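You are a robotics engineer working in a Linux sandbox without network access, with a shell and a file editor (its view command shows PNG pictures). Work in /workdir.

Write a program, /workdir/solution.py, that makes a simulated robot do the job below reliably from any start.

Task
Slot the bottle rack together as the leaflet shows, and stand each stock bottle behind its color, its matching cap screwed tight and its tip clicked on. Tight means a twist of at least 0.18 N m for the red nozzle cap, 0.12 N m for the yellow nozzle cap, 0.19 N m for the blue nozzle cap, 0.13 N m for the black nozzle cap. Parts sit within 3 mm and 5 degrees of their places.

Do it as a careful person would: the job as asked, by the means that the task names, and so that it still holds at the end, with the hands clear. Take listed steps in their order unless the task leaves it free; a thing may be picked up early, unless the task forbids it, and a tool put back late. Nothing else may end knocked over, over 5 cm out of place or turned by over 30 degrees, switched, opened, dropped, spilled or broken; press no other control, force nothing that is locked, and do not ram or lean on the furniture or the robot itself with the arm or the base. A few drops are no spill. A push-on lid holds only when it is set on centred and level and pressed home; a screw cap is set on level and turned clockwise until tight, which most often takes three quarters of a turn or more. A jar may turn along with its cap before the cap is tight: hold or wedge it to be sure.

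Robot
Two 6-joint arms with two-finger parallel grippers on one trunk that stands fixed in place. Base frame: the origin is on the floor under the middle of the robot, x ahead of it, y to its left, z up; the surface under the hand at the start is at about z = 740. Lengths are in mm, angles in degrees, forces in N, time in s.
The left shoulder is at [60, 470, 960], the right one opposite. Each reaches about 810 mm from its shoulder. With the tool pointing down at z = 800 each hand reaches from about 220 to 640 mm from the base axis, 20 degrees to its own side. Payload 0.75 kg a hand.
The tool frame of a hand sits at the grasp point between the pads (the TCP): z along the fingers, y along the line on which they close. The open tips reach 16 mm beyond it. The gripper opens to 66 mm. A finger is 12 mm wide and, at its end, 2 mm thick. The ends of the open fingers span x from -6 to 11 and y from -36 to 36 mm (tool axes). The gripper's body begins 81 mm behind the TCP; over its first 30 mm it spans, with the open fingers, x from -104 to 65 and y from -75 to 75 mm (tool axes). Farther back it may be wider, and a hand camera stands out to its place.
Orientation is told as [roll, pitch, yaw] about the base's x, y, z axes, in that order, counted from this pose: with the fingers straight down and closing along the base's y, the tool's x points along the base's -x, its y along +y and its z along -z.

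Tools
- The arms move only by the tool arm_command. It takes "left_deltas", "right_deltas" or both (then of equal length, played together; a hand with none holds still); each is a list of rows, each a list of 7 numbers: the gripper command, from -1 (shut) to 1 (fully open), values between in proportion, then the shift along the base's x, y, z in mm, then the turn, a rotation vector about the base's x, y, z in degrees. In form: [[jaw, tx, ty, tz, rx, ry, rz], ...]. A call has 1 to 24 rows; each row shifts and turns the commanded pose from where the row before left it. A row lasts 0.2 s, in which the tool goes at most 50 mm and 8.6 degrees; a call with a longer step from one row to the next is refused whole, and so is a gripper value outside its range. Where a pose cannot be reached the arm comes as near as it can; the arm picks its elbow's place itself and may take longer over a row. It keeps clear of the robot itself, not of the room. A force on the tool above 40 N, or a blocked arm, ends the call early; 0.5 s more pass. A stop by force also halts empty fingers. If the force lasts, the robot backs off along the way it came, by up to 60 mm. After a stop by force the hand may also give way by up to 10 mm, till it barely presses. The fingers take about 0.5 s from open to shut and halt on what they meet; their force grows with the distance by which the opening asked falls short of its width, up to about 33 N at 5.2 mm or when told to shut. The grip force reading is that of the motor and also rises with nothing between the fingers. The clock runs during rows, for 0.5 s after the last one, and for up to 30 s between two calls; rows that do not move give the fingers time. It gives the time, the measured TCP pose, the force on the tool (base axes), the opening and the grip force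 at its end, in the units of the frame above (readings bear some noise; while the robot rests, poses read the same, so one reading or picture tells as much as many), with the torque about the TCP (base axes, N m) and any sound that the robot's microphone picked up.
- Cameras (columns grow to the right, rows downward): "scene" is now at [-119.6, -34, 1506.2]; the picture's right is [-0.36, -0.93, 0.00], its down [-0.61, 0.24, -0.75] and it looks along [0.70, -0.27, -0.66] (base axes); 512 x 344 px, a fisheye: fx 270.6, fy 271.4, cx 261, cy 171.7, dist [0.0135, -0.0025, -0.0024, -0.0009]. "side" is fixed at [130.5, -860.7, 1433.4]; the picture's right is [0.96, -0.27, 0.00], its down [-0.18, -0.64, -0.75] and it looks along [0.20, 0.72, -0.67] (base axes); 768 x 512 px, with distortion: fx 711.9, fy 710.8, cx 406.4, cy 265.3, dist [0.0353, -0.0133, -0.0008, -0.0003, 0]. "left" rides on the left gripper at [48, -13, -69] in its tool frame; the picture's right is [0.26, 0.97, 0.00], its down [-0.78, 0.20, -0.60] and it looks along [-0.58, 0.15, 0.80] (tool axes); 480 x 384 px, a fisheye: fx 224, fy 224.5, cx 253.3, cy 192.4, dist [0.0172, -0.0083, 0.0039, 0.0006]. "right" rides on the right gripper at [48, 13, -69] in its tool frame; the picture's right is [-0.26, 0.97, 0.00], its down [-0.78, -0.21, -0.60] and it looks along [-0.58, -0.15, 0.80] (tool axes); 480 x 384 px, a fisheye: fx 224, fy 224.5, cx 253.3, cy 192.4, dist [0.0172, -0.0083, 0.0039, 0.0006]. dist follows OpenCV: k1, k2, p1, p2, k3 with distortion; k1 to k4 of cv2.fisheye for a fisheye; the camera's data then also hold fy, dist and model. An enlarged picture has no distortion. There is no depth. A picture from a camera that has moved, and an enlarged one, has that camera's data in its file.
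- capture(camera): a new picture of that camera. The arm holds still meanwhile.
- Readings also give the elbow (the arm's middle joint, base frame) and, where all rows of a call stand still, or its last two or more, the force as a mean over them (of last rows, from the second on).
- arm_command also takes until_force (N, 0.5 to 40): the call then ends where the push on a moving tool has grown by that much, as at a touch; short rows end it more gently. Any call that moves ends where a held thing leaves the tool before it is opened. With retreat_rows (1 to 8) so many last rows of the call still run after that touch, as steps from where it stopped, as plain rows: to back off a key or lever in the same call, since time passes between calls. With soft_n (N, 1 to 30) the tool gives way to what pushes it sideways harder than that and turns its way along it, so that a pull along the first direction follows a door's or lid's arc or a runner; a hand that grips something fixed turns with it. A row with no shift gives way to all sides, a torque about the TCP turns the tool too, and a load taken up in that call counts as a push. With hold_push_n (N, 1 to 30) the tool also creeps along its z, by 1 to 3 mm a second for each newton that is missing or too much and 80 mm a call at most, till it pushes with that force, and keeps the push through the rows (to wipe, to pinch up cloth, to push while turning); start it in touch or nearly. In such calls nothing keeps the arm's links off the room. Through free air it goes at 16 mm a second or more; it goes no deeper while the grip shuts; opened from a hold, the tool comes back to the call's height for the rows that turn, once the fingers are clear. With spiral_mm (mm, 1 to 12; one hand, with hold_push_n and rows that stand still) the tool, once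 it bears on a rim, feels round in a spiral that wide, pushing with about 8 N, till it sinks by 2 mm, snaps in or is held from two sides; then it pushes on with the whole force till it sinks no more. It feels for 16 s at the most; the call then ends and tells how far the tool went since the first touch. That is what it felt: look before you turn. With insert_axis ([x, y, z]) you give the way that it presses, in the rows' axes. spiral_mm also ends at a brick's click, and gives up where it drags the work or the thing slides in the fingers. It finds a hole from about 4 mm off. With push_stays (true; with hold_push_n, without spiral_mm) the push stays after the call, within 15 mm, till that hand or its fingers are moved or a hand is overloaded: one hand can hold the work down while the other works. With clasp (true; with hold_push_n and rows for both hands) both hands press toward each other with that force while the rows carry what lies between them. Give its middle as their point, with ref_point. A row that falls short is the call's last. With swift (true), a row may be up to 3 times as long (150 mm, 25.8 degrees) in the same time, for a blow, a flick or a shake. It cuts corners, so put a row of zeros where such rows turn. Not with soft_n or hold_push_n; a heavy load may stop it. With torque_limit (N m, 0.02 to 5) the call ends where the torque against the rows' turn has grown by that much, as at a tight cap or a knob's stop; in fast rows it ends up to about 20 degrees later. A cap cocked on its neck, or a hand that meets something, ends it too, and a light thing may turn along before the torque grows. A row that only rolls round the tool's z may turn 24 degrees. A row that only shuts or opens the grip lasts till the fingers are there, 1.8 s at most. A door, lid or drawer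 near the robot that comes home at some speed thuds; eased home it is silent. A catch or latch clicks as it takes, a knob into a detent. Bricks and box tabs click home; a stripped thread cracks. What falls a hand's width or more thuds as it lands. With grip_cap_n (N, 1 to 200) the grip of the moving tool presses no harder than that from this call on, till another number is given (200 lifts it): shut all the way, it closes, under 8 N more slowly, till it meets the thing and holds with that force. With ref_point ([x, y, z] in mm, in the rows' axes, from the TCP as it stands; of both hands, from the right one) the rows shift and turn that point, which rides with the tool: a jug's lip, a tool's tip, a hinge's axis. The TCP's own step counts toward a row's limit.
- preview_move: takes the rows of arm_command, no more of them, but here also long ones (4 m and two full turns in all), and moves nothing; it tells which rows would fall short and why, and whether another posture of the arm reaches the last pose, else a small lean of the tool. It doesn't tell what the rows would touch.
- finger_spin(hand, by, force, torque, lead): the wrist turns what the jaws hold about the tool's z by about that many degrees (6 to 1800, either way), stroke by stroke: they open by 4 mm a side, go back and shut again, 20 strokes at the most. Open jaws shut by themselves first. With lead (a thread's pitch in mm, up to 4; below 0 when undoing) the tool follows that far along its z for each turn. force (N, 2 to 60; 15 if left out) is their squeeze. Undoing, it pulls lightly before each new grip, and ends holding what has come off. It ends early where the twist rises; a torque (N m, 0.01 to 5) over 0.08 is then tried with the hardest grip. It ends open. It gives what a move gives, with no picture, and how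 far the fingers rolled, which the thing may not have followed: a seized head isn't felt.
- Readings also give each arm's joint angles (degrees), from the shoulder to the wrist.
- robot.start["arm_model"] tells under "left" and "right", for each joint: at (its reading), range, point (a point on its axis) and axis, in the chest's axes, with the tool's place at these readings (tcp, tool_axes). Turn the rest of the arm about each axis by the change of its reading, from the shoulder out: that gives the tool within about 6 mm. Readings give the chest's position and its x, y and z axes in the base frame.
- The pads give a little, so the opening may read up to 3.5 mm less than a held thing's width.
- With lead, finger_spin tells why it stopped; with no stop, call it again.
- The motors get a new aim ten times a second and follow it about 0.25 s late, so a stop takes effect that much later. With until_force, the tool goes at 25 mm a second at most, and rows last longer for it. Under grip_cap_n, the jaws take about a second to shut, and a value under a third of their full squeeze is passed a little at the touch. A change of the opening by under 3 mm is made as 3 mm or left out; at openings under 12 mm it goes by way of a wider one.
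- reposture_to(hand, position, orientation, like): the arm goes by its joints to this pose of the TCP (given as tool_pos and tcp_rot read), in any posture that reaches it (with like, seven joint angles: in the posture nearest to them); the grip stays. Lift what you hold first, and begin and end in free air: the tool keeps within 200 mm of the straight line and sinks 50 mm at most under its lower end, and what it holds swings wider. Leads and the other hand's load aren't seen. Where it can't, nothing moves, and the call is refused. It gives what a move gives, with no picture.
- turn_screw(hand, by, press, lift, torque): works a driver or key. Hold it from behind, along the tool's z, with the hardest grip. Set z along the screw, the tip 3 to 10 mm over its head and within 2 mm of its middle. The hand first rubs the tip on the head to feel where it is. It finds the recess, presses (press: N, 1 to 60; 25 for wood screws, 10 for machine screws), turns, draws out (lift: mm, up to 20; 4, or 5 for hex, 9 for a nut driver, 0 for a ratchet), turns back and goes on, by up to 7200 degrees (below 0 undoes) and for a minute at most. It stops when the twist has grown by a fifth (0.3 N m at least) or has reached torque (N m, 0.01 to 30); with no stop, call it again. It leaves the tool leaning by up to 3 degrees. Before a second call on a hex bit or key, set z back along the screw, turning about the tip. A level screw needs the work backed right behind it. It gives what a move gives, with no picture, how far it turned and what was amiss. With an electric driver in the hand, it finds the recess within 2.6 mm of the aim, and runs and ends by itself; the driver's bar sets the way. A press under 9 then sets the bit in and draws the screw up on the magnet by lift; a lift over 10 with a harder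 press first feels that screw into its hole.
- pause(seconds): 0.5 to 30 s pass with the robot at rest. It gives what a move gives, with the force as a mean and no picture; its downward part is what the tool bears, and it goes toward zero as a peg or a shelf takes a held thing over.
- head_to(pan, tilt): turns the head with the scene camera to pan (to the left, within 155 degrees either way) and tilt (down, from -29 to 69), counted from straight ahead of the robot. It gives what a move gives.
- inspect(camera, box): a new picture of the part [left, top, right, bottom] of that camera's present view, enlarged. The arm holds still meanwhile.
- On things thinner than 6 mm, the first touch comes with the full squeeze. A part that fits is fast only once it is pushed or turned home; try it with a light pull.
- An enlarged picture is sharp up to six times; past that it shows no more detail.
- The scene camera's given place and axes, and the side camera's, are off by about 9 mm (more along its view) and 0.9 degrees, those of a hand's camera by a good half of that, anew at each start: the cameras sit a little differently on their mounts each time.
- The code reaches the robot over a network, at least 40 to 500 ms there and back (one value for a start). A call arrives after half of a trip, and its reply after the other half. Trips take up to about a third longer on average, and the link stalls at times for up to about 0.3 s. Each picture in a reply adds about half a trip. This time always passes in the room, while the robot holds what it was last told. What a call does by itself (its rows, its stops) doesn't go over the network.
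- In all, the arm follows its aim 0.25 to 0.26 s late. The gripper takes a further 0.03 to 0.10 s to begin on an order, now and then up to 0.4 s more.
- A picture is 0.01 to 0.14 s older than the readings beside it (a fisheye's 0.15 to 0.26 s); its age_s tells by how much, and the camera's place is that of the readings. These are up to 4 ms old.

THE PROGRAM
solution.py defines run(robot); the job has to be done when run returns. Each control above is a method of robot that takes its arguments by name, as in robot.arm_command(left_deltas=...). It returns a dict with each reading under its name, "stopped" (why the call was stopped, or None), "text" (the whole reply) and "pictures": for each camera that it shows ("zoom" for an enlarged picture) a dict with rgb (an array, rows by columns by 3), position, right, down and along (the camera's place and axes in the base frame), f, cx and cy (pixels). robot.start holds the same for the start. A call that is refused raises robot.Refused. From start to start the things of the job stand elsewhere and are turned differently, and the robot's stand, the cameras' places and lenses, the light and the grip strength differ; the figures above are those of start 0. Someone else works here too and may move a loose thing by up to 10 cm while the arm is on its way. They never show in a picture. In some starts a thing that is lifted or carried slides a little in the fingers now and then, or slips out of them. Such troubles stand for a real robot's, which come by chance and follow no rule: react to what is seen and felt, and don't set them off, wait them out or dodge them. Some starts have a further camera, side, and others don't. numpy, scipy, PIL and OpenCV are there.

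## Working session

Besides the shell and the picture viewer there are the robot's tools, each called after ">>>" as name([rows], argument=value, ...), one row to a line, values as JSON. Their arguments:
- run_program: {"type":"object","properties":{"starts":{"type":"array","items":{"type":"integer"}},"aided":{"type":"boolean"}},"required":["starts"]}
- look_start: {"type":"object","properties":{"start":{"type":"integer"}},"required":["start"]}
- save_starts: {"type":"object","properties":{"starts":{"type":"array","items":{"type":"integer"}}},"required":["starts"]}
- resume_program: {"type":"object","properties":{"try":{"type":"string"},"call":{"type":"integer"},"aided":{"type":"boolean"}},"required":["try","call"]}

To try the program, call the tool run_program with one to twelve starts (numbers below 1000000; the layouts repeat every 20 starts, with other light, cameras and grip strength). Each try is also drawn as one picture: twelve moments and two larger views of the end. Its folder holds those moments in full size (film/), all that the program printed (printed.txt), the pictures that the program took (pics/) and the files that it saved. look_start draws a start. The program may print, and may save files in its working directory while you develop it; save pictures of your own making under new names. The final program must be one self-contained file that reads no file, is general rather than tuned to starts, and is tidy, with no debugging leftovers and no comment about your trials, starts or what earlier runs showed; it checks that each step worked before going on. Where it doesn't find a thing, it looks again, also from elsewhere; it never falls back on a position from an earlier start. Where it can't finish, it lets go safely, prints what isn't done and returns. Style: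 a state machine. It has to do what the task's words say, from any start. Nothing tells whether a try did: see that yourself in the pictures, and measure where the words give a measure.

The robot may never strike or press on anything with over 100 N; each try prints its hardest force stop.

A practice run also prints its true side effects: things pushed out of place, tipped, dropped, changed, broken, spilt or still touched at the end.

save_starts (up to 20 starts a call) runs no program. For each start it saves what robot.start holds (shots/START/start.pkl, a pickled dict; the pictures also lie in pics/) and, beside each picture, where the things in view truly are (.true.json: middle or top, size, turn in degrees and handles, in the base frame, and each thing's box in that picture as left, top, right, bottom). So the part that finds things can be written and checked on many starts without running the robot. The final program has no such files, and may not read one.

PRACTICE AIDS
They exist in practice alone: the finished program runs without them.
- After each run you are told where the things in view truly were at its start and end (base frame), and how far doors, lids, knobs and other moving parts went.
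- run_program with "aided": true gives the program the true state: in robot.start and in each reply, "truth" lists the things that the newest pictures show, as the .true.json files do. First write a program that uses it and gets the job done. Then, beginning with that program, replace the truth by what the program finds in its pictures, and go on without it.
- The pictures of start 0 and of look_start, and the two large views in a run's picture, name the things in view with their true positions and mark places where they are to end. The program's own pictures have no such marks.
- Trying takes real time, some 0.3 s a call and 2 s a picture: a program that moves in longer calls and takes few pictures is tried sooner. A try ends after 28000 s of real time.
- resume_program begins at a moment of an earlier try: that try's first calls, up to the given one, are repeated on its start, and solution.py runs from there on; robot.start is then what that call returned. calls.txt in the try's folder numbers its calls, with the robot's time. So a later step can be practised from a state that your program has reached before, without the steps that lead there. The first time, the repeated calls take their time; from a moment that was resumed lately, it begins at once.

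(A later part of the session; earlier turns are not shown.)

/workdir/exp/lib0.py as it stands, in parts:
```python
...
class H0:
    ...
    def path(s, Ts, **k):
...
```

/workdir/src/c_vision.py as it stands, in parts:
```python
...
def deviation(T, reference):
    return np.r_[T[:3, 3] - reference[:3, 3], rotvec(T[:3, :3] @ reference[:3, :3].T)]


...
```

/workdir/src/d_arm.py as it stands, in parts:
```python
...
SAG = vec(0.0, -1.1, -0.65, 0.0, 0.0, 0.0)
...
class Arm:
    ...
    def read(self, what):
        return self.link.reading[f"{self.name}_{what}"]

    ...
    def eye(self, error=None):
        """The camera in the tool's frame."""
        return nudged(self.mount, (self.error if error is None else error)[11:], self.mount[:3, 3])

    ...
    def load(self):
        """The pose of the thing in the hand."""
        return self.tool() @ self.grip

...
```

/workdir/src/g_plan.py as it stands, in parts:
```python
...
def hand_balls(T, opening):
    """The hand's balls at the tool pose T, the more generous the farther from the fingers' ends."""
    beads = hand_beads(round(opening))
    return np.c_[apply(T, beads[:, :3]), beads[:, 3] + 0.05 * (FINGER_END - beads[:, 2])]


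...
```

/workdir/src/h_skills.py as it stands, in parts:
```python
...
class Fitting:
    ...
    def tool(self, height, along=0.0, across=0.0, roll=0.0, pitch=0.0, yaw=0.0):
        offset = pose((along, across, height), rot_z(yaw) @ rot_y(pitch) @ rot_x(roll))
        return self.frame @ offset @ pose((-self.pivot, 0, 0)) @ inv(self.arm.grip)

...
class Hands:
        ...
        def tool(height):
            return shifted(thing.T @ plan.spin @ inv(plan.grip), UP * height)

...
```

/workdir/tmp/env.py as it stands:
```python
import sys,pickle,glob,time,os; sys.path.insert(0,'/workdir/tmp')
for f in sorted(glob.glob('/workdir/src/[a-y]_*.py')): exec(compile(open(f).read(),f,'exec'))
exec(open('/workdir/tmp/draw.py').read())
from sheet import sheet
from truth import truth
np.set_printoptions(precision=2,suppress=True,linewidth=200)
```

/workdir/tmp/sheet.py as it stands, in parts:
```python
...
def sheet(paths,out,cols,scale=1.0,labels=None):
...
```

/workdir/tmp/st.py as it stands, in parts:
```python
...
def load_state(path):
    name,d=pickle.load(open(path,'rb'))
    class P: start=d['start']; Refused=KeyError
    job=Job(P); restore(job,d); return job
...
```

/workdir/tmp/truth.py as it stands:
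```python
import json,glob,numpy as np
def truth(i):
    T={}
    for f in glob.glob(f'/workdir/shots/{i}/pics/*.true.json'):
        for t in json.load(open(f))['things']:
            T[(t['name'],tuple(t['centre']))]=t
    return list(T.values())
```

```bash
cd /workdir; cat > tmp/lg.sh <<'E'
#!/bin/bash
# lg.sh run from to [width]
awk -F'[][ ]' -v a=$2 -v b=$3 '$2>=a && $2<=b' /workdir/runs/$1/log.txt | cut -c1-${4:-200}
E
chmod +x tmp/lg.sh; tmp/lg.sh 024_start140 880 945 260
```

```text
[885 1453]   hover [ 0.1  1.2 19.9  0.1  0.2  0. ]
[886 1455]   go 8.0 al0.0 ac0.0 [ 1.3  1.  11.9  0.2 -0.3  0.1] [1.1, 0.5, 3.8]
[887 1456]   go 2 [ 2.9 -0.1 10.4 -0.  -0.9  0. ] [0.7, 1.3, 6.7]
[888 1458]   press 4 [ 0.3 -0.5  4.7 -0.1 -0.2 -0. ] [-2.2, -4.2, 8.8]
[889 1459]    REPLY arm_command {'heard': 'snap'}
[889 1459]    TEXT ['heard: snap']
[889 1459]   press 8 [-1.4 -0.5  0.4 -0.2  0.1 -0. ] [-1.0, -2.8, 11.7]
[893 1465] STATE CHECK click the blue tip on 
[894 1465]   look base 0.85/221 [-0.2 -0.  -0.3  0.1  0.   0. ] | blue bottle 0.67/42 [ 0.3  0.1 -0.2 -0.   0.2  0. ] | blue cap 0.93/61 [ 0.7  0.3 -0.4  0.1  0.6  0. ] | blue tip 0.97/31 [ 0.9  0.1  0.  -2.6  0.8 -0. ] [160, 161]
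[894 1465] check blue tip [-0.1  0.2  0.5] 2.7
[894 1465] STATE CHOOSE  
[894 1465] STATE EXAMINE click the black tip on 
[896 1469] spot black tip [(0.67, [220.0, -257.0, 754.0], 0)]
[897 1469]   look black tip 0.92/26 [ 0.1  0.1  0.1 -0.  -0.   0.2] [14]
[897 1469] STATE TAKE click the black tip on 
[897 1469] plan black tip 0 right 12.8 [ 38.  40. 106.  18.  78.  14.] [ 81.  49.  58. -46.  74.  97.] 45
[899 1473]   look black tip 0.90/29 [-0.4 -0.3  0.  -0.   0.   0.3] [14]
[901 1475]   look black tip 0.89/36 [-0.1  0.   0.1  0.  -0.   0.1] [18]
[909 1484]    REPLY arm_command {'stopped': 'stopped in row 1 (right hand): the force on the tool passed its limit at 44 N (the readings are from after the stop); the commanded pose is now the measured one', 'stops so far': '1, the hardest at 44 N', 'stopped i
[909 1484] STATE RECOVER click the black tip on the right arm was stopped: stopped in row 1 (right hand): the force on the tool passed its limit at 44 N (the readings are from after the stop); the commanded pose is now the measured one
[910 1485]    REPLY arm_command {'stops so far': '1, the hardest at 44 N'}
[911 1487]    REPLY arm_command {'stops so far': '1, the hardest at 44 N'}
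[912 1488]    REPLY reposture_to {'stops so far': '1, the hardest at 44 N'}
[912 1488] STATE CHOOSE  
[912 1488] STATE TAKE click the black tip on 
[912 1488] plan black tip 0 right 12.7 [ 38.  40. 106.  18.  78.  13.] [ 81.  49.  58. -46.  74.  97.] 45
[913 1490]    REPLY arm_command {'stops so far': '1, the hardest at 44 N'}
[914 1490]   look black tip 0.90/29 [-2.5 -5.5  0.2 -0.   0.   0.4] [14]
[915 1492]    REPLY arm_command {'stops so far': '1, the hardest at 44 N'}
[916 1492]   look black tip 0.89/36 [ 0.1 -0.1  0.2 -0.  -0.   0. ] [18]
[917 1494]    REPLY arm_command {'stops so far': '1, the hardest at 44 N'}
[918 1495]    REPLY arm_command {'stops so far': '1, the hardest at 44 N'}
[919 1496]    REPLY arm_command {'stops so far': '1, the hardest at 44 N'}
[920 1497]    REPLY arm_command {'stops so far': '1, the hardest at 44 N'}
[921 1498]    REPLY arm_command {'stops so far': '1, the hardest at 44 N'}
[922 1498]    REPLY arm_command {'stops so far': '1, the hardest at 44 N'}
[923 1499]    REPLY arm_command {'stops so far': '1, the hardest at 44 N'}
[924 1500]    REPLY arm_command {'stops so far': '1, the hardest at 44 N'}
[924 1500]   shut black tip 11.3 33.2
[925 1502]    REPLY arm_command {'stops so far': '1, the hardest at 44 N'}
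[926 1504]    REPLY arm_command {'stops so far': '1, the hardest at 44 N'}
[926 1504] STATE FIT click the black tip on 
[927 1510]    REPLY arm_command {'stops so far': '1, the hardest at 44 N'}
[928 1510]   look base 0.79/152 [-0.2  0.2 -0.  -0.   0.2 -0.2] | black bottle 0.80/56 [-1.3  0.2 -0.5  0.1  0.5 -0.2] | black cap 0.85/93 [ 0.   0.  -0.5 -0.1 -0.6 -0.2] | HELD 0.71/28 [ 6.   1.1  9.4 -1.4 -8.   0.5] SLID [114, 132]
[929 1512]    REPLY arm_command {'stops so far': '1, the hardest at 44 N'}
[929 1512]   go 22.0 al0.0 ac0.0 [ 0.7 -1.4 19.6 -0.5  0.2  0.2] [-3.1, -17.2, -0.3]
[930 1512]   look base 0.78/175 [ 0.2 -0.1  0.4 -0.2  0.1 -0. ] | black bottle 0.82/55 [-0.3  0.2  0.8  0.1  0.4 -0. ] | black cap 0.87/95 [ 0.5  0.1  0.5  0.2  0.5 -0. ] | HELD 0.87/31 [ 0.1  0.9 -1.7 -1.3 -8.8  0.8] SLID [147, 150]
[931 1515]    REPLY arm_command {'stops so far': '1, the hardest at 44 N'}
[931 1515]   go 22.0 al0.0 ac0.0 [ 1.  -1.7 19.8 -0.4 -0.2 -0.3] [-4.9, -18.1, -2.0]
[932 1515]   look base 0.82/191 [-0.5 -0.3  0.1 -0.1  0.2 -0. ] | black bottle 0.69/62 [-0.9  0.2  0.7  0.   0.4 -0. ] | black cap 0.86/90 [-0.5  0.2  0.3  0.7  4.5 -0. ] | HELD 0.88/32 [-0.2 -0.   0.  -0.2 -0.5  0.1] [154, 150, 160]
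[933 1518]    REPLY arm_command {'stops so far': '1, the hardest at 44 N'}
[933 1518]   go 22.0 al0.0 ac0.0 [ 1.3 -0.8 21.2 -0.1 -0.1 -0.4] [-5.6, -17.8, -2.2]
[934 1518]   look base 0.75/211 [ 0.3 -0.2 -0.2 -0.3  0.2  0.1] | black bottle 0.58/59 [ 0.6 -0.4 -0.2 -0.2  0.1  0.1] | black cap 0.88/90 [ 0.9 -0.1 -0.2 -1.1 -1.   0.1] | HELD 0.88/32 [-0.3 -0.1  0.1 -0.2 -0.6  0.1] [142, 147, 148]
[935 1521]    REPLY arm_command {'stops so far': '1, the hardest at 44 N'}
[936 1522]    REPLY arm_command {'stops so far': '1, the hardest at 44 N'}
[937 1523]    REPLY arm_command {'stopped': 'stopped in row 1 (right hand): the held thing left the tool; the commanded pose is now the measured one', 'stops so far': '1, the hardest at 44 N', 'stopped in row 1 (right hand)': 'the held thing left the tool; the
[937 1523] STATE RECOVER click the black tip on the right arm was stopped: stopped in row 1 (right hand): the held thing left the tool; the commanded pose is now the measured one
[938 1525]    REPLY arm_command {'stops so far': '1, the hardest at 44 N'}
[939 1527]    REPLY arm_command {'stops so far': '1, the hardest at 44 N'}
[940 1528]    REPLY reposture_to {'stops so far': '1, the hardest at 44 N'}
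[940 1528] STATE CHOOSE  
[940 1528] STATE FIND click the black tip on 
[941 1531]    REPLY arm_command {'stops so far': '1, the hardest at 44 N'}
[942 1531] spot black tip [(0.45, [235.0, 73.0, 740.0], 1)]
[943 1536]    REPLY arm_command {'stops so far': '1, the hardest at 44 N'}
[944 1536] spot black tip [(0.34, [163.0, 64.0, 754.0], 0)]
[945 1543]    REPLY arm_command {'stops so far': '1, the hardest at 44 N'}
```

```bash
cd /workdir; cat tmp/sheet.py; python3 tmp/sheet.py tmp/s.png 2 0.6 runs/024_start140/o0901.jpg runs/024_start140/o0916.jpg runs/024_start140/o0928.jpg runs/024_start140/o0934.jpg; sed -n 900,912p runs/024_start140/calls.txt | cut -c1-250
```

```text
import sys,cv2,numpy as np
def sheet(paths,out,cols,scale=1.0,labels=None):
    ims=[cv2.imread(p) if isinstance(p,str) else p for p in paths]
    h=max(i.shape[0] for i in ims if i is not None);w=max(i.shape[1] for i in ims if i is not None)
    rows=(len(ims)+cols-1)//cols
    S=np.zeros((rows*h,cols*w,3),np.uint8)
    for k,i in enumerate(ims):
        if i is None: continue
        r,c=divmod(k,cols);S[r*h:r*h+i.shape[0],c*w:c*w+i.shape[1]]=i
        cv2.putText(S,str(labels[k]) if labels else str(k),(c*w+5,r*h+20),0,0.6,(0,255,0),2)
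    if scale!=1: S=cv2.resize(S,None,fx=scale,fy=scale,interpolation=cv2.INTER_AREA if scale<1 else cv2.INTER_CUBIC)
    cv2.imwrite(out,S)
if __name__=='__main__':
    sheet(sys.argv[4:],sys.argv[1],int(sys.argv[2]),float(sys.argv[3]),[p.split('/')[-1][:14] for p in sys.argv[4:]])
900 1474.8 s arm_command
901 1475.1 s capture
902 1477.0 s arm_command
903 1477.9 s arm_command
904 1478.9 s arm_command
905 1479.8 s arm_command
906 1480.8 s arm_command
907 1481.8 s arm_command
908 1482.7 s arm_command
909 1483.7 s arm_command
910 1485.1 s arm_command
911 1487.2 s arm_command
912 1488.2 s reposture_to
```

View /workdir/tmp/s.png

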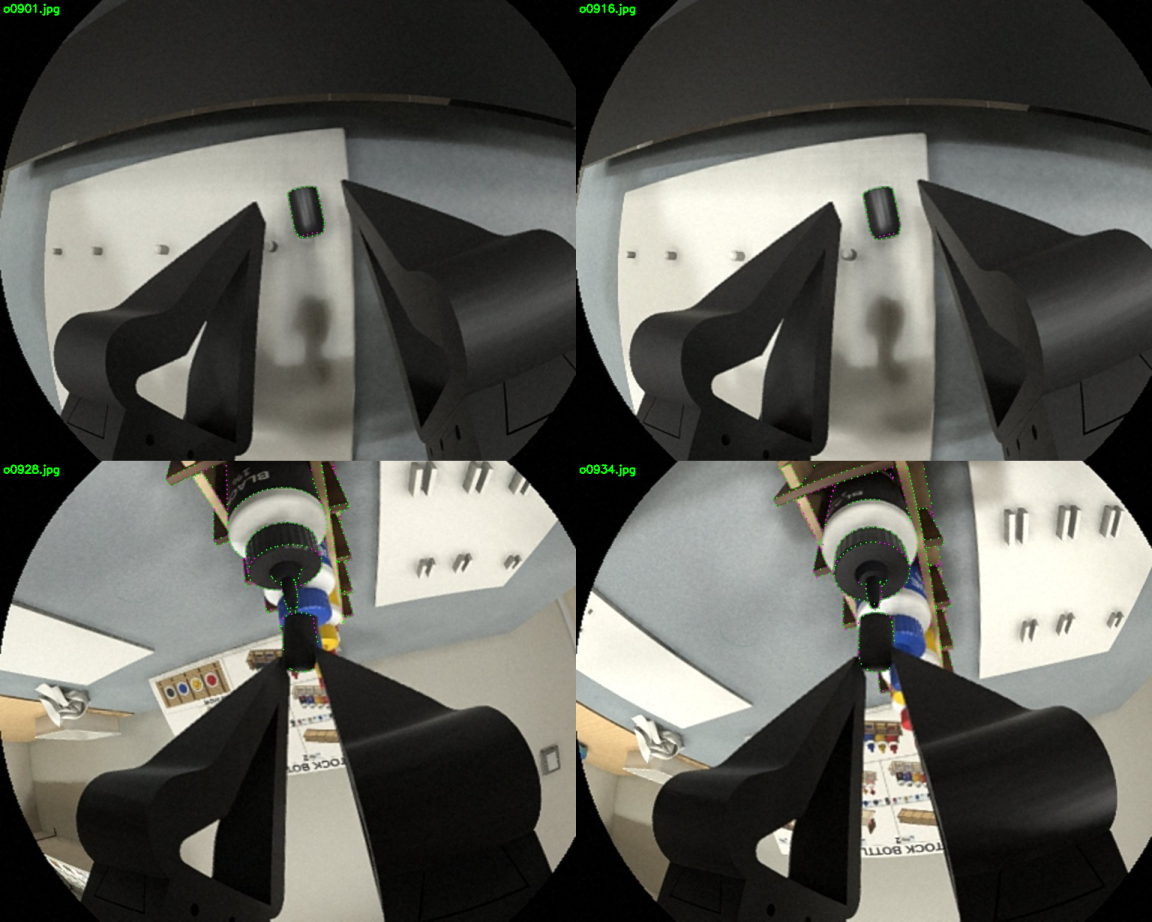

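```bash
cd /workdir; cat tmp/st.py; cat > tmp/mv.py <<'E'
import sys,pickle,numpy as np
sys.path.insert(0,'/workdir/tmp')
def moves(run):
    out=[]
    with open(f'/workdir/runs/{run}/moves.pkl','rb') as f:
        while True:
            try: out.append(pickle.load(f))
            except EOFError: return out
E
```

```text
exec(open('/workdir/tmp/env.py').read())
exec(open('/workdir/exp/dev.py').read())
def note(*a): print(*a)
def seen(*a): pass
def load_state(path):
    name,d=pickle.load(open(path,'rb'))
    class P: start=d['start']; Refused=KeyError
    job=Job(P); restore(job,d); return job
def picture_of(run,n,cam):
    import json
    f=[g for g in glob.glob('/workdir/runs/%s/pics/*_%s.json'%(run,cam)) if int(os.path.basename(g).split('_')[0])==n][0]
    d=json.load(open(f)); d['rgb']=cv2.imread(f[:-4]+'png')[:,:,::-1]; return d
def run_pictures(run):
    """call number -> picture"""
    import json
    calls=[l.split() for l in open('/workdir/runs/%s/calls.txt'%run)]
    shots=[int(c[0]) for c in calls if c[3] in('capture','inspect')]
    files=sorted([g for g in glob.glob('/workdir/runs/%s/pics/*.json'%run) if not os.path.basename(g).startswith('000') and 'true' not in g],key=lambda g:int(os.path.basename(g).split('_')[0]))
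    return dict(zip(shots[-len(files):],files))
def read_picture(f):
    import json
    d=json.load(open(f)); d['rgb']=cv2.imread(f[:-4]+'png')[:,:,::-1]; return d
def place_arm(job,arm,view,opening=66):
    T=view.T@inv(arm.mount); q=arm.chain.solve(T)
    job.link.reading=dict(job.link.reading); r=job.link.reading
    r[arm.name+'_tool_pos']=T[:3,3]; r[arm.name+'_tcp_rot']=pose_angles(T); r[arm.name+'_joint angles']=np.insert(q,2,0); r[arm.name+'_opening']=opening
```

```bash
cd /workdir; export OMP_NUM_THREADS=1 OPENBLAS_NUM_THREADS=1; cat tmp/env.py; cat > tmp/a1.py <<'E'
exec(open('/workdir/tmp/st.py').read()); exec(open('/workdir/tmp/mv.py').read())
job=load_state('runs/024_start140/state_0897.pkl'); arm=job.hands.right
for c,name,held,touch,before,old,aims,goal,q,sag,way in moves('024_start140'):
    if 898<=c<=926:
        T=arm.tool(q); G=arm.tool(goal); A=arm.tool(aims[-1]-SAG)
        cam=(T@arm.eye())[:3,3]
        print(c,'tool',T[:3,3].round(1),'miss',deviation(G,T).round(1),'aim',deviation(A,T).round(1),'cam',cam.round(0), 'low', (hand_balls(T,30)[:,2]-hand_balls(T,30)[:,3]).min().round(1))
print(arm.eye().round(2))
E
python3 tmp/a1.py
```

```text
import sys,pickle,glob,time,os; sys.path.insert(0,'/workdir/tmp')
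for f in sorted(glob.glob('/workdir/src/[a-y]_*.py')): exec(compile(open(f).read(),f,'exec'))
exec(open('/workdir/tmp/draw.py').read())
from sheet import sheet
from truth import truth
np.set_printoptions(precision=2,suppress=True,linewidth=200)
898 tool [ 242.6 -249.4  808. ] miss [-1.3 -1.8 -1.  -0.1  0.7  0.1] aim [-2.6 -2.5 -3.2 -0.8  0.8 -0.4] cam [ 249. -233.  890.] low 796.1
900 tool [ 241.5 -249.9  778.8] miss [-0.7 -1.4 -0.9  0.2  0.3  0.3] aim [-2.5 -3.  -4.2 -0.   0.6  0.3] cam [ 248. -233.  860.] low 766.9
902 tool [ 241.2 -250.9  765.6] miss [-0.5 -0.4 -3.6  0.  -0.   0. ] aim [-2.9 -2.9 -7.4 -0.1  0.5  0.2] cam [ 248. -235.  847.] low 753.8
903 tool [ 241.3 -251.1  765.6] miss [-0.6 -0.2 -3.6 -0.1 -0.1  0.2] aim [ -8.   -6.8 -10.   -0.7   1.1   0.4] cam [ 249. -235.  847.] low 753.7
904 tool [ 241.4 -251.2  765.6] miss [-0.7 -0.1 -3.6 -0.1 -0.1  0.2] aim [ -9.6  -6.2 -12.2  -0.8   0.9   1. ] cam [ 249. -235.  847.] low 753.7
905 tool [ 241.4 -251.2  765.6] miss [-0.7 -0.1 -3.6 -0.1 -0.1  0.2] aim [-10.   -6.3 -14.3  -0.9   0.8   1.2] cam [ 249. -235.  847.] low 753.7
906 tool [ 241.3 -251.2  765.6] miss [-0.6 -0.1 -3.6 -0.1 -0.1  0.2] aim [-10.3  -6.3 -16.4  -0.9   0.7   1.3] cam [ 249. -235.  847.] low 753.7
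907 tool [ 241.3 -251.3  765.5] miss [-0.6  0.  -3.5 -0.1 -0.1  0.2] aim [-10.7  -6.4 -18.4  -1.    0.6   1.4] cam [ 249. -235.  847.] low 753.6
908 tool [ 241.3 -251.3  765.5] miss [-0.6  0.  -3.5 -0.1 -0.1  0.2] aim [-11.1  -6.5 -20.5  -1.    0.6   1.5] cam [ 249. -235.  847.] low 753.6
911 tool [ 246.1 -256.3  825.5] miss [-6.4  1.8  9.  -0.4  2.  -0.3] aim [-4.5  0.3 -2.7 -0.5  1.  -0.3] cam [ 252. -240.  907.] low 813.4
913 tool [ 244.1 -250.8  806.6] miss [-3.4 -0.5  0.4 -0.   0.5  0.1] aim [-3.5  1.4 -2.8  0.2  0.7  0.4] cam [ 251. -234.  888.] low 794.7
915 tool [ 238.4 -255.7  777.2] miss [-0.1 -0.9  0.9 -0.3 -0.   0.1] aim [-5.3 -4.7 -2.6 -0.7  1.1 -0. ] cam [ 246. -240.  859.] low 765.3
917 tool [ 239.2 -255.9  764.3] miss [-0.9 -0.8 -2.1 -0.1  0.   0.1] aim [-1.2 -2.3 -4.7 -0.2  0.4  0.2] cam [ 246. -240.  846.] low 752.4
918 tool [ 239.2 -256.1  764.2] miss [-0.9 -0.6 -1.3 -0.1  0.1  0.1] aim [-8.2 -4.9 -5.5 -0.8  1.2  0.8] cam [ 246. -240.  846.] low 752.3
919 tool [ 239.1 -256.3  764.2] miss [-0.8 -0.4 -1.3 -0.2  0.2  0. ] aim [-8.6 -5.1 -6.2 -1.   1.3  0.7] cam [ 246. -240.  846.] low 752.3
920 tool [ 239.1 -256.3  764.2] miss [-0.8 -0.4 -1.2 -0.1  0.   0. ] aim [-9.1 -5.4 -6.9 -1.   1.3  0.8] cam [ 246. -240.  846.] low 752.3
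921 tool [ 239.1 -256.3  764.2] miss [-0.8 -0.4 -1.2 -0.1  0.   0. ] aim [-9.6 -5.6 -7.6 -1.1  1.3  0.8] cam [ 246. -240.  846.] low 752.3
922 tool [ 239.  -256.4  764.2] miss [-0.7 -0.3 -1.2 -0.1  0.   0. ] aim [-10.   -5.8  -8.2  -1.1   1.3   0.8] cam [ 246. -240.  846.] low 752.3
923 tool [ 239.  -256.4  764.2] miss [-0.7 -0.3 -1.2 -0.1 -0.   0. ] aim [-10.5  -6.   -8.9  -1.2   1.3   0.8] cam [ 246. -240.  846.] low 752.3
925 tool [ 234.3 -261.2  776.2] miss [ 2.9  0.8  3.9  0.4  0.1 -0.3] aim [-4.6 -1.6  2.4 -0.3  0.4  0.2] cam [ 241. -244.  858.] low 764.2
926 tool [ 234.1 -261.1  804.8] miss [ 0.2 -0.   1.4 -0.1  0.2  0. ] aim [-4.9 -2.5  2.  -0.6  0.6  0.2] cam [ 241. -244.  886.] low 792.8
[[ -0.27  -0.78  -0.57  49.72]
 [  0.96  -0.21  -0.16  13.82]
 [  0.    -0.59   0.8  -65.77]
 [  0.     0.     0.     1.  ]]
```

```bash
cd /workdir; sed -i 's/| cut -c1/| grep -v "REPLY [a-z_]* {.stops so far.: .[^:]*}" | cut -c1/' tmp/lg.sh; tmp/lg.sh 024_start142 1215 1335 250
```

```text
[1215 2140] spot black tip [(0.65, [337.0, -111.0, 748.0], 1)]
[1216 2140]   look black tip 1.00/17 [ 0.2  0.2 -0.3  0.  -0.1  0. ] [10]
[1216 2140] STATE TAKE click the black tip on 
[1216 2140] plan black tip 0 left 7.2 [65. 57. 58. -1. 40. 10.] [ 52.  25.  92.  -9.  85. 159.] 25
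[1221 2158]   look black tip 1.00/31 [ 0.1 -0.8  0.3  0.   0.  -0. ] [19]
[1223 2161]   look black tip 1.00/34 [-0.7  0.6 -0.1  0.   0.  -0. ] [20]
[1227 2167]   shut black tip 11.6 21.4
[1229 2171] STATE FIT click the black tip on 
[1231 2177]   look base 0.85/153 [ 0.4 -0.2  0.1 -0.  -0.3 -0.3] | black bottle 0.76/34 [ 0.4  0.  -0.2 -0.1 -0.3 -0.3] | black cap 0.30/74 [-0.   0.5  0.3 -0.  -0.2 -0.3] | HELD 0.81/16 [ 0.2  0.2 -0.6 -0.   0.  -0. ] [80, 86, 81]
[1231 2177] STATE RECOVER click the black tip on the black cap is not where it was
[1233 2182] STATE PUT_ASIDE click the black tip on 
[1234 2182]   look  | HELD 0.81/16 [ 0.3  0.2 -0.6  0.   0.  -0. ] [7, 4]
[1242 2198]   look black tip 1.00/30 [-0.1  0.5  0.1  0.   0.   0. ] [18]
[1242 2198] STATE CHOOSE  
[1242 2198] STATE TAKE click the black tip on 
[1242 2198] plan black tip 0 left 2.4 [55. 58. 53. -1. 52. 14.] [ 46.   4. 122.   3.  38.  -1.] 15
[1244 2200]   look black tip 1.00/27 [-0.2  0.2 -0.1  0.   0.   0. ] [16]
[1246 2203]   look black tip 1.00/34 [0.2 0.  0.  0.  0.  0. ] [20]
[1250 2209]   shut black tip 11.6 20.8
[1252 2213] STATE FIT click the black tip on 
[1254 2216]   look base 0.79/265 [-0.1  0.5  0.4 -0.2  0.1  0.2] | black bottle 0.57/37 [-0.4  0.5  0.1 -0.1  0.1  0.2] | black cap 0.58/71 [-0.5  0.6 -0.3  1.3  2.2  0.2] | HELD 0.88/17 [ 0.1  0.1 -0.7  0.   0.1 -0. ] [131, 132, 135]
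[1255 2220]   go 22.0 al0.0 ac0.0 [ 0.3  0.4 22.9  0.2 -0.2 -0.3] [-4.8, 4.0, -0.6]
[1256 2220]   look base 0.81/236 [ 0.2  0.   0.5 -0.3 -0.1  0.1] | black bottle 0.43/53 [ 0.1  0.   0.3 -0.3 -0.3  0.1] | black cap 0.62/76 [-0.2  0.6  0.1  1.3  1.2  0.1] | HELD 0.89/19 [ 0.5 -0.  -2.2  0.1 -2.9 -0.2] SLID [125, 127, 124]
[1257 2223]   go 22.0 al0.0 ac0.0 [-1.8  0.4 20.5 -0.2  0.1  0.1] [-5.7, 5.9, -1.0]
[1258 2223]   look base 0.81/197 [-0.   0.1  0.5 -0.3 -0.1  0. ] | black bottle 0.59/39 [ 0.1  0.4  0.4 -0.1 -0.1  0. ] | black cap 0.57/60 [0.6 0.  8.  1.  0.8 0. ] | HELD 0.83/18 [ 0.4  0.  -0.3  0.   0.6 -0. ] [105, 108, 114]
[1259 2227]   go 22.0 al0.0 ac0.0 [ 1.   0.5 21.2  0.   0.2  0.2] [-4.5, 5.6, -1.1]
[1260 2227]   look base 0.78/202 [-0.2 -0.1  0.1 -0.1  0.1 -0.1] | black bottle 0.73/45 [ 0.1 -0.   0.1 -0.3 -0.2 -0.1] | black cap 0.51/75 [-0.2  0.4  0.5  0.6 -3.5 -0.1] | HELD 0.84/19 [ 0.1  0.  -0.2  0.   0.2 -0. ] [108, 108, 103]
[1263 2232]   hover [-0.  -0.4 19.  -0.  -0.2  0. ]
[1264 2234]   go 8.0 al0.0 ac0.0 [ 1.1 -1.2  9.  -0.1 -0.4 -0.3] [-3.1, 1.6, 5.3]
[1265 2236]   go 2 [ 4.5 -0.3  9.3  0.1 -1.4  0.1] [-1.0, 0.2, 13.2]
[1266 2238]   press 4 [ 2.9 -0.1  7.3  0.2 -1.1  0. ] [1.0, -2.4, 18.8]
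[1267 2239]   press 8 [ 0.8  0.6  3.5  0.2 -0.6  0.1] [-1.8, -0.2, 19.0]
[1268 2241]   press 12 [-1.3  0.8 -3.   0.2  0.6  0. ] [0.8, -1.0, 15.7]
[1269 2242]   press 16 [ -3.9   0.3 -12.4   0.    1.3   0.1] [2.3, -3.9, 15.1]
[1270 2244]   press 21 [  1.2   0.  -13.8  -0.   -0.2  -0.1] [2.6, -4.5, 28.0]
[1271 2245]   press 26 [  0.9   0.1 -14.3  -0.   -0.1  -0.1] [2.4, -3.9, 32.0]
[1272 2247]    REPLY arm_command {'stopped': 'stopped in row 3 (left hand): the force on the tool passed its limit at 40 N (the readings are from after the stop); the commanded pose is now the measured one', 'stops so far': '1, the hardest at 40 N', 
[1272 2247] STATE RECOVER click the black tip on the left arm was stopped: stopped in row 3 (left hand): the force on the tool passed its limit at 40 N (the readings are from after the stop); the commanded pose is now the measured one
[1274 2250] STATE FIT click the black tip on 
[1276 2252]   look base 0.78/217 [ 0.1 -0.4  0.6 -0.2 -0.  -0. ] | black bottle 0.83/36 [-0.1  1.2  0.2 -0.7 -0.1 -0. ] | black cap 0.43/68 [ 0.1  2.6 -1.2 -2.  -2.9 -0. ] | HELD 0.00/7 [-0.1 -0.   0.   0.  -0.  -0. ] [98, 97, 120]
[1277 2256]   go 22.0 al0.0 ac0.0 [-0.2  0.2 21.9  0.1  0.1 -0.1] [-0.5, -2.0, 3.0]
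[1278 2256]   look base 0.73/201 [ 0.1 -0.   0.3 -0.3 -0.   0.1] | black bottle 0.58/52 [-0.  -0.1 -0.3 -0.4 -0.2  0.1] | black cap 0.60/78 [-0.5  0.9 -8.2 -0.1  3.2  0. ] | HELD 0.75/4 [-6.2  0.1 -5.  -0.  -0.  -0.2] SLID [75, 76, 92]
[1279 2259]   go 22.0 al0.0 ac0.0 [-0.   0.2 21.8  0.  -0.3 -0. ] [-5.6, 4.8, -0.1]
[1280 2259]   look base 0.80/202 [ 0.6  0.5  0.4 -0.1 -0.  -0. ] | black bottle 0.78/40 [ 0.7  0.8  0.4  0.2 -0.1 -0. ] | black cap 0.50/68 [ 1.2  0.2  6.   2.6  0.4 -0. ] | HELD 0.43/7 [-0.1  0.  -0.1 -0.  -0.   0. ] [102, 109, 107]
[1286 2268]   hover [ 0.7  0.9 20.2  0.1 -0.3 -0.2]
[1287 2270]   go 8.0 al0.0 ac0.0 [0.4 0.  9.  0.1 0.1 0. ] [1.3, 0.1, 3.5]
[1288 2272]   go 2 [ 0.5 -0.2  4.4 -0.1 -0.1 -0.2] [-0.7, 0.1, 5.3]
[1289 2273]   press 4 [ 0.7 -0.   2.1 -0.1 -0.5 -0.1] [0.5, -1.0, 10.1]
[1290 2275]   press 8 [ 0.1 -0.4  1.  -0.2 -0.2 -0.2] [1.5, -1.8, 13.0]
[1291 2276]   press 12 [-0.7  0.2 -0.9 -0.1  0.1  0.1] [1.9, -1.2, 14.7]
[1292 2278]   press 16 [-0.6  0.2 -1.2 -0.1  0.1  0.1] [-1.5, 1.5, 20.4]
[1293 2280]   press 21 [-0.4  0.2 -1.4 -0.1  0.   0.1] [1.3, -0.9, 25.1]
[1294 2281]   press 26 [-0.6  0.2 -1.4 -0.1  0.   0.1] [3.0, -3.6, 30.8]
[1295 2283]   press 32 [-0.5  0.1 -1.6 -0.1 -0.1  0.1] [4.5, -5.6, 37.2]
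[1295 2283] STATE RECOVER click the black tip on the black tip does not click on
[1298 2287] STATE CHOOSE  
[1298 2287] STATE FIND click the black tip on 
[1300 2289] spot black tip [(0.33, [255.0, 85.0, 754.0], 0)]
[1302 2294] spot black tip [(0.45, [256.0, 147.0, 754.0], 0)]
[1304 2302] spot black tip [(0.41, [256.0, 88.0, 754.0], 0)]
[1313 2311] spot black tip [(0.61, [247.0, -492.0, 754.0], 0)]
[1313 2311] STATE EXAMINE click the black tip on 
[1315 2323] spot black tip [(0.46, [253.0, -465.0, 754.0], 0)]
[1316 2323]   look black tip 0.57/23 [ 0.2  0.5  0.1  0.  -0.  -0.3] [4, 3, 4]
[1316 2323] STATE TAKE click the black tip on 
[1316 2323] plan black tip 0 right 18.4 [-39.  29. 139.  45.  55.  16.] [69. 52. 53. -8. 30. 29.] 45
[1318 2329]   look black tip 0.56/27 [-1.4 -0.7 -0.2 -0.   0.  -0.6] [4, 0, 0]
[1320 2332]   look black tip 0.31/35 [-2.3  0.   0.1  0.   0.1 -0. ] [-3, 0, 0]
[1320 2332] STATE RECOVER click the black tip on the black tip is not where it was
[1323 2338] STATE CHOOSE  
[1323 2338] STATE FIND click the black tip on 
[1325 2341] spot black tip [(0.65, [358.0, -553.0, 754.0], 0)]
[1325 2341] STATE EXAMINE click the black tip on 
[1327 2346] spot black tip [(0.54, [388.0, -561.0, 754.0], 0)]
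[1328 2346]   look black tip 0.57/28 [-0.1 -0.1  0.  -0.  -0.  -0.5] [5, 4, -1]
[1328 2346] STATE TAKE click the black tip on 
[1328 2346] plan black tip 9 right 14.7 [-17.  23. 124.   3.  35.  15.] [ 55.  58.  52.   4.  70. -30.] 90
[1330 2353]   look black tip 0.44/27 [ 1.1  0.8  0.1 -0.  -0.  -0.4] [1, 3, 1]
[1330 2353] STATE RECOVER click the black tip on the black tip is not where it was
[1333 2359] STATE CHOOSE  
[1333 2359] STATE FIND click the black tip on 
[1335 2360] spot black tip [(0.49, [382.0, -549.0, 754.0], 0)]
```

```bash
cd /workdir; python3 - <<'E'
import cv2,sys
sys.path.insert(0,'tmp'); from sheet import sheet
fs=[1231,1254,1256,1258,1260,1276]
ims=[cv2.imread('runs/024_start142/o%04d.jpg'%f)[60:460,300:700] for f in fs]
sheet(ims,'tmp/s.png',3,1.0,fs)
E
```

```text
(no output)
```

View /workdir/tmp/s.png

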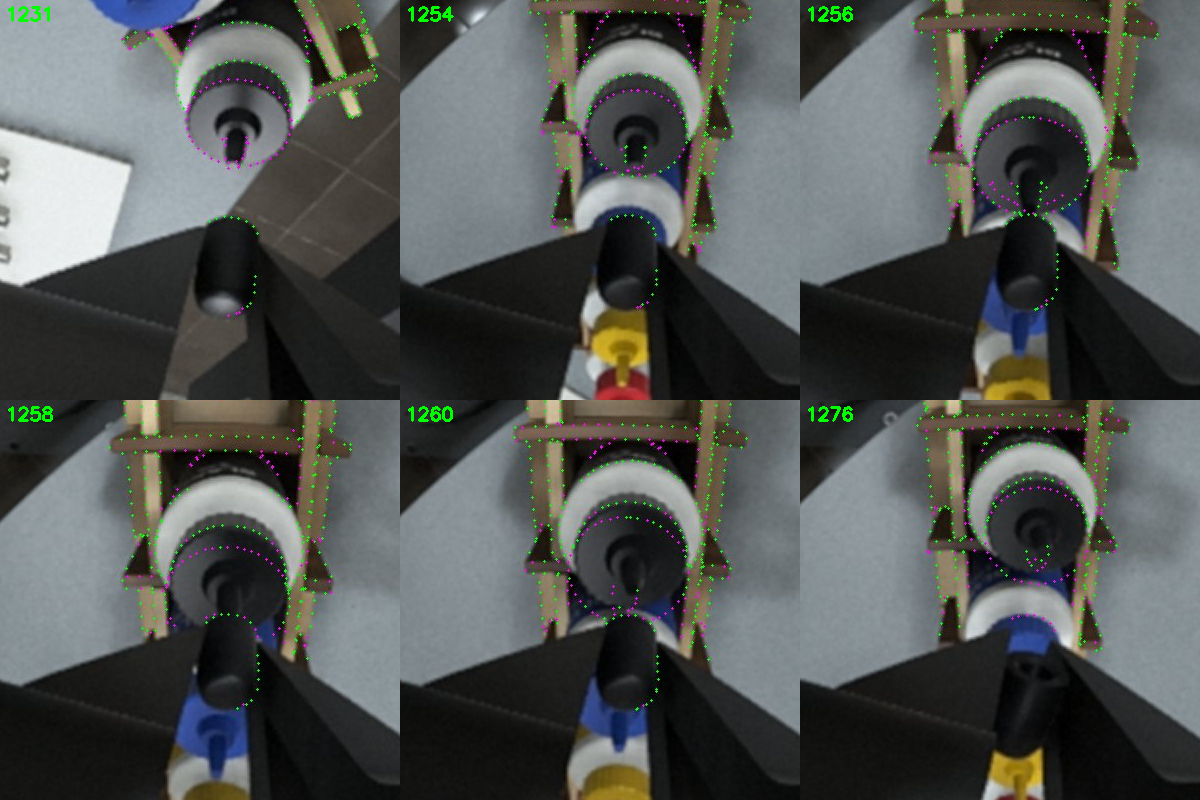

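```bash
cd /workdir; tmp/lg.sh 024_start142 748 757 250; echo; tmp/lg.sh 024_start145 560 568 250; echo; tmp/lg.sh 024_start147 692 700 250; echo;  tmp/lg.sh 024_start147 1040 1125 250 | grep -v "  turn"; python3 tmp/sheet.py tmp/s.png 2 0.62 runs/024_start142/o0754.jpg runs/024_start145/o0565.jpg runs/024_start147/o0697.jpg $(ls runs/024_start147/o106[0-9].jpg | tail -1)
```

```text
[749 1347] STATE CHECK set the blue cap on 
[750 1347]   look base 0.83/197 [ 0.1  0.2  0.3  0.2 -0.2  0.2] | blue bottle 0.62/52 [ 0.3 -0.2  0.6  0.3 -0.4  0.2] | blue cap 0.52/93 [-0.1 -0.9  1.  -3.5 -2.3  0.2] [107, 114]
[750 1347] check blue cap [-0.4  0.1  0.5] 4.2
[750 1347] STATE CHOOSE  
[750 1347] STATE TAKE set the yellow cap on 
[750 1347] plan yellow cap 0 right 10.8 [ 33.  56.  65. -13.  97. 162.] [59. 53. 50. -0. 38. 11.] 40
[754 1362]   look yellow cap 0.00/92 [ 0.9 -3.9  0.2 -0.   0.   0. ] [-37, -37]
[754 1362] STATE RECOVER set the yellow cap on the yellow cap is not where it was
[757 1368] STATE CHOOSE  
[757 1368] STATE FIND set the yellow cap on 

[560 910]   look base 0.81/115 [-0.2  0.2  0.7  0.2  0.1 -0.1] | yellow bottle 0.71/59 [ 0.3  1.   1.  -0.2  0.6 -0.1] | yellow cap 0.92/100 [ 1.2  1.3  1.1  0.5 -0.1 -0.1] [117]
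[560 910] check yellow cap [0.1 0.1 0.1] 1.0
[560 910] STATE CHOOSE  
[560 910] STATE TAKE set the blue cap on 
[560 910] plan blue cap 0 left 6.6 [56. 59. 54.  1. 42. -8.] [ 54.  18. 108. -28.  37.  56.] 25
[565 929]   look blue cap 0.00/95 [ 0.8 -0.6  0.1 -0.  -0.   0. ] [-38, -37]
[565 929] STATE RECOVER set the blue cap on the blue cap is not where it was
[568 934] STATE CHOOSE  
[568 934] STATE FIND set the blue cap on 

[692 969] STATE CHECK set the red cap on 
[693 969]   look base 0.80/84 [-0.5  0.3 -1.2  0.   0.3 -0. ] | red bottle 0.69/52 [-0.6  1.8 -1.7 -0.3  0.4 -0. ] | red cap 0.95/98 [ 0.2  2.3 -1.8  0.1  0.3 -0. ] [102, 107]
[693 969] check red cap [-0.1  0.1 -0.1] 0.4
[693 969] STATE CHOOSE  
[693 969] STATE TAKE set the yellow cap on 
[693 969] plan yellow cap 0 right 14.7 [26. 50. 81.  6. 89. 13.] [  63.   55.   47.   -7.   38. -164.] 40
[695 975]   look yellow cap 1.00/52 [-6.7  4.3 -0.8  0.1 -0.  -0. ] [31]
[697 976]   look yellow cap 0.00/64 [ 0.   0.7 -0.   0.  -0.  -0. ] [-26, -26]
[697 976] STATE RECOVER set the yellow cap on the yellow cap is not where it was
[700 981] STATE CHOOSE  
[700 981] STATE FIND set the yellow cap on 

[1042 1452]   shut black cap 31.1 33.3
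[1047 1459]   stroke [ 0.  0. 99.] [ 0.  -0.7 -1.5 -2.1 -3.2] [0.25, 0.23, 0.22, 0.21, 0.13] 31.1
[1052 1466]   look base 0.82/249 [-0.3 -0.2  0.4  0.2 -0.1  0. ] | black bottle 0.55/40 [ 1.  -1.1  0.3  0.5 -0.   0. ] | black cap 0.41/82 [ 0.8 -1.9  0.3 -4.2 -0.5  0. ] [111, 102]
[1054 1469]   look base 0.81/236 [ 0.1 -0.1  0.4  0.1 -0.2 -0. ] | black bottle 0.42/43 [ 0.3 -0.6  0.2 -0.1 -0.4 -0. ] | black cap 0.49/84 [-0.4 -0.5  0.7 -4.  -1.1 -0. ] [105, 109]
[1057 1473]   shut black cap 31.9 32.5
[1062 1480]   stroke [ 0.   0.  95.8] [ 0.  -0.6 -1.3 -1.3 -1.3] [0.14, 0.21, 0.14, 0.25, 0.21] 31.9
[1067 1488]   look base 0.83/232 [ 0.1  0.3  0.3  0.1 -0.3 -0. ] | black bottle 0.31/42 [-1.   1.3  0.1 -0.1 -0.5 -0. ] | black cap 0.38/85 [-2.   1.4  0.2 -4.1 -1.2 -0. ] [94, 102]
[1069 1490]   look base 0.81/239 [ 0.1  0.1  0.4  0.1 -0.3 -0.1] | black bottle 0.29/41 [-0.7  0.6  0.  -0.3 -0.7 -0.1] | black cap 0.46/87 [-2.   1.1  0.4 -4.4 -1.4 -0.1] [98, 97]
[1069 1490] STATE RECOVER screw the black cap tight the black bottle is not where it was
[1079 1511]   look base 0.87/271 [-0.4  0.5  0.3  0.   0.3 -0.1] | black bottle 0.53/97 [-1.   1.7  0.5  0.1 -0.5 -0.1] [130, 140]
[1079 1511] STATE CHOOSE  
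[1079 1511] STATE SCREW screw the black cap tight 
[1079 1511] side [ 71.  41. 101.  -1. -42.   5.]
[1084 1529]   look base 0.78/267 [ 0.4 -0.9  0.1  0.1 -0.1  0.1] | black bottle 0.61/44 [ 0.2 -1.1  0.1 -0.3  0.   0.1] | black cap 0.51/68 [ 0.1 -0.3 -0.3 -2.5  0.3  0.1] [119, 126]
[1086 1532]   look base 0.83/231 [-0.4  0.7 -0.1  0.1 -0.2 -0. ] | black bottle 0.27/44 [-0.1  0.4 -0.1 -0.  -0.2 -0. ] | black cap 0.46/91 [-0.4  0.1  0.5 -2.7 -0.5 -0. ] [100, 96]
[1086 1532] STATE RECOVER screw the black cap tight the black bottle is not where it was
[1096 1553]   look base 0.89/263 [ 0.4 -0.   0.8  0.1  0.1 -0.1] | black bottle 0.57/97 [ 1.2  0.8  1.2  1.1 -0.2 -0.1] [144, 140]
[1096 1553] STATE CHOOSE  
[1096 1553] STATE SCREW screw the black cap tight 
[1096 1553] side [ 71.  41. 101.  -1. -42.   6.]
[1101 1571]   look base 0.78/265 [ 0.3 -0.3  0.2  0.2 -0.2  0.2] | black bottle 0.54/39 [ 0.4  0.  -0.1 -0.  -0.3  0.2] | black cap 0.49/70 [-0.1  0.1 -0.3 -3.5 -0.   0.2] [102, 111]
[1103 1573]   look base 0.80/240 [-0.3 -0.3  0.5  0.1 -0.1 -0. ] | black bottle 0.40/43 [-0.6 -0.8  0.4 -0.3 -0.1 -0. ] | black cap 0.47/88 [-0.6 -0.5  0.7 -3.5 -0.7 -0. ] [101, 103]
[1109 1581]   shut black cap 31.4 32.0
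[1114 1589]   stroke [ 0.2 -0.3 94. ] [ 0.  -0.1  0.3  0.   0.1] [0.25, 0.24, 0.17, 0.29, 0.19] 31.4
[1119 1596]   look base 0.80/238 [-0.  -0.1  0.5  0.1 -0.1  0.1] | black bottle 0.23/91 [-1.5 -0.4  0.4 -0.4 -0.2  0.1] | black cap 0.19/78 [-1.3  0.5 -1.7  1.4 -2.3  0.1] [63, 64]
[1119 1596] STATE RECOVER screw the black cap tight the black bottle is not where it was
```

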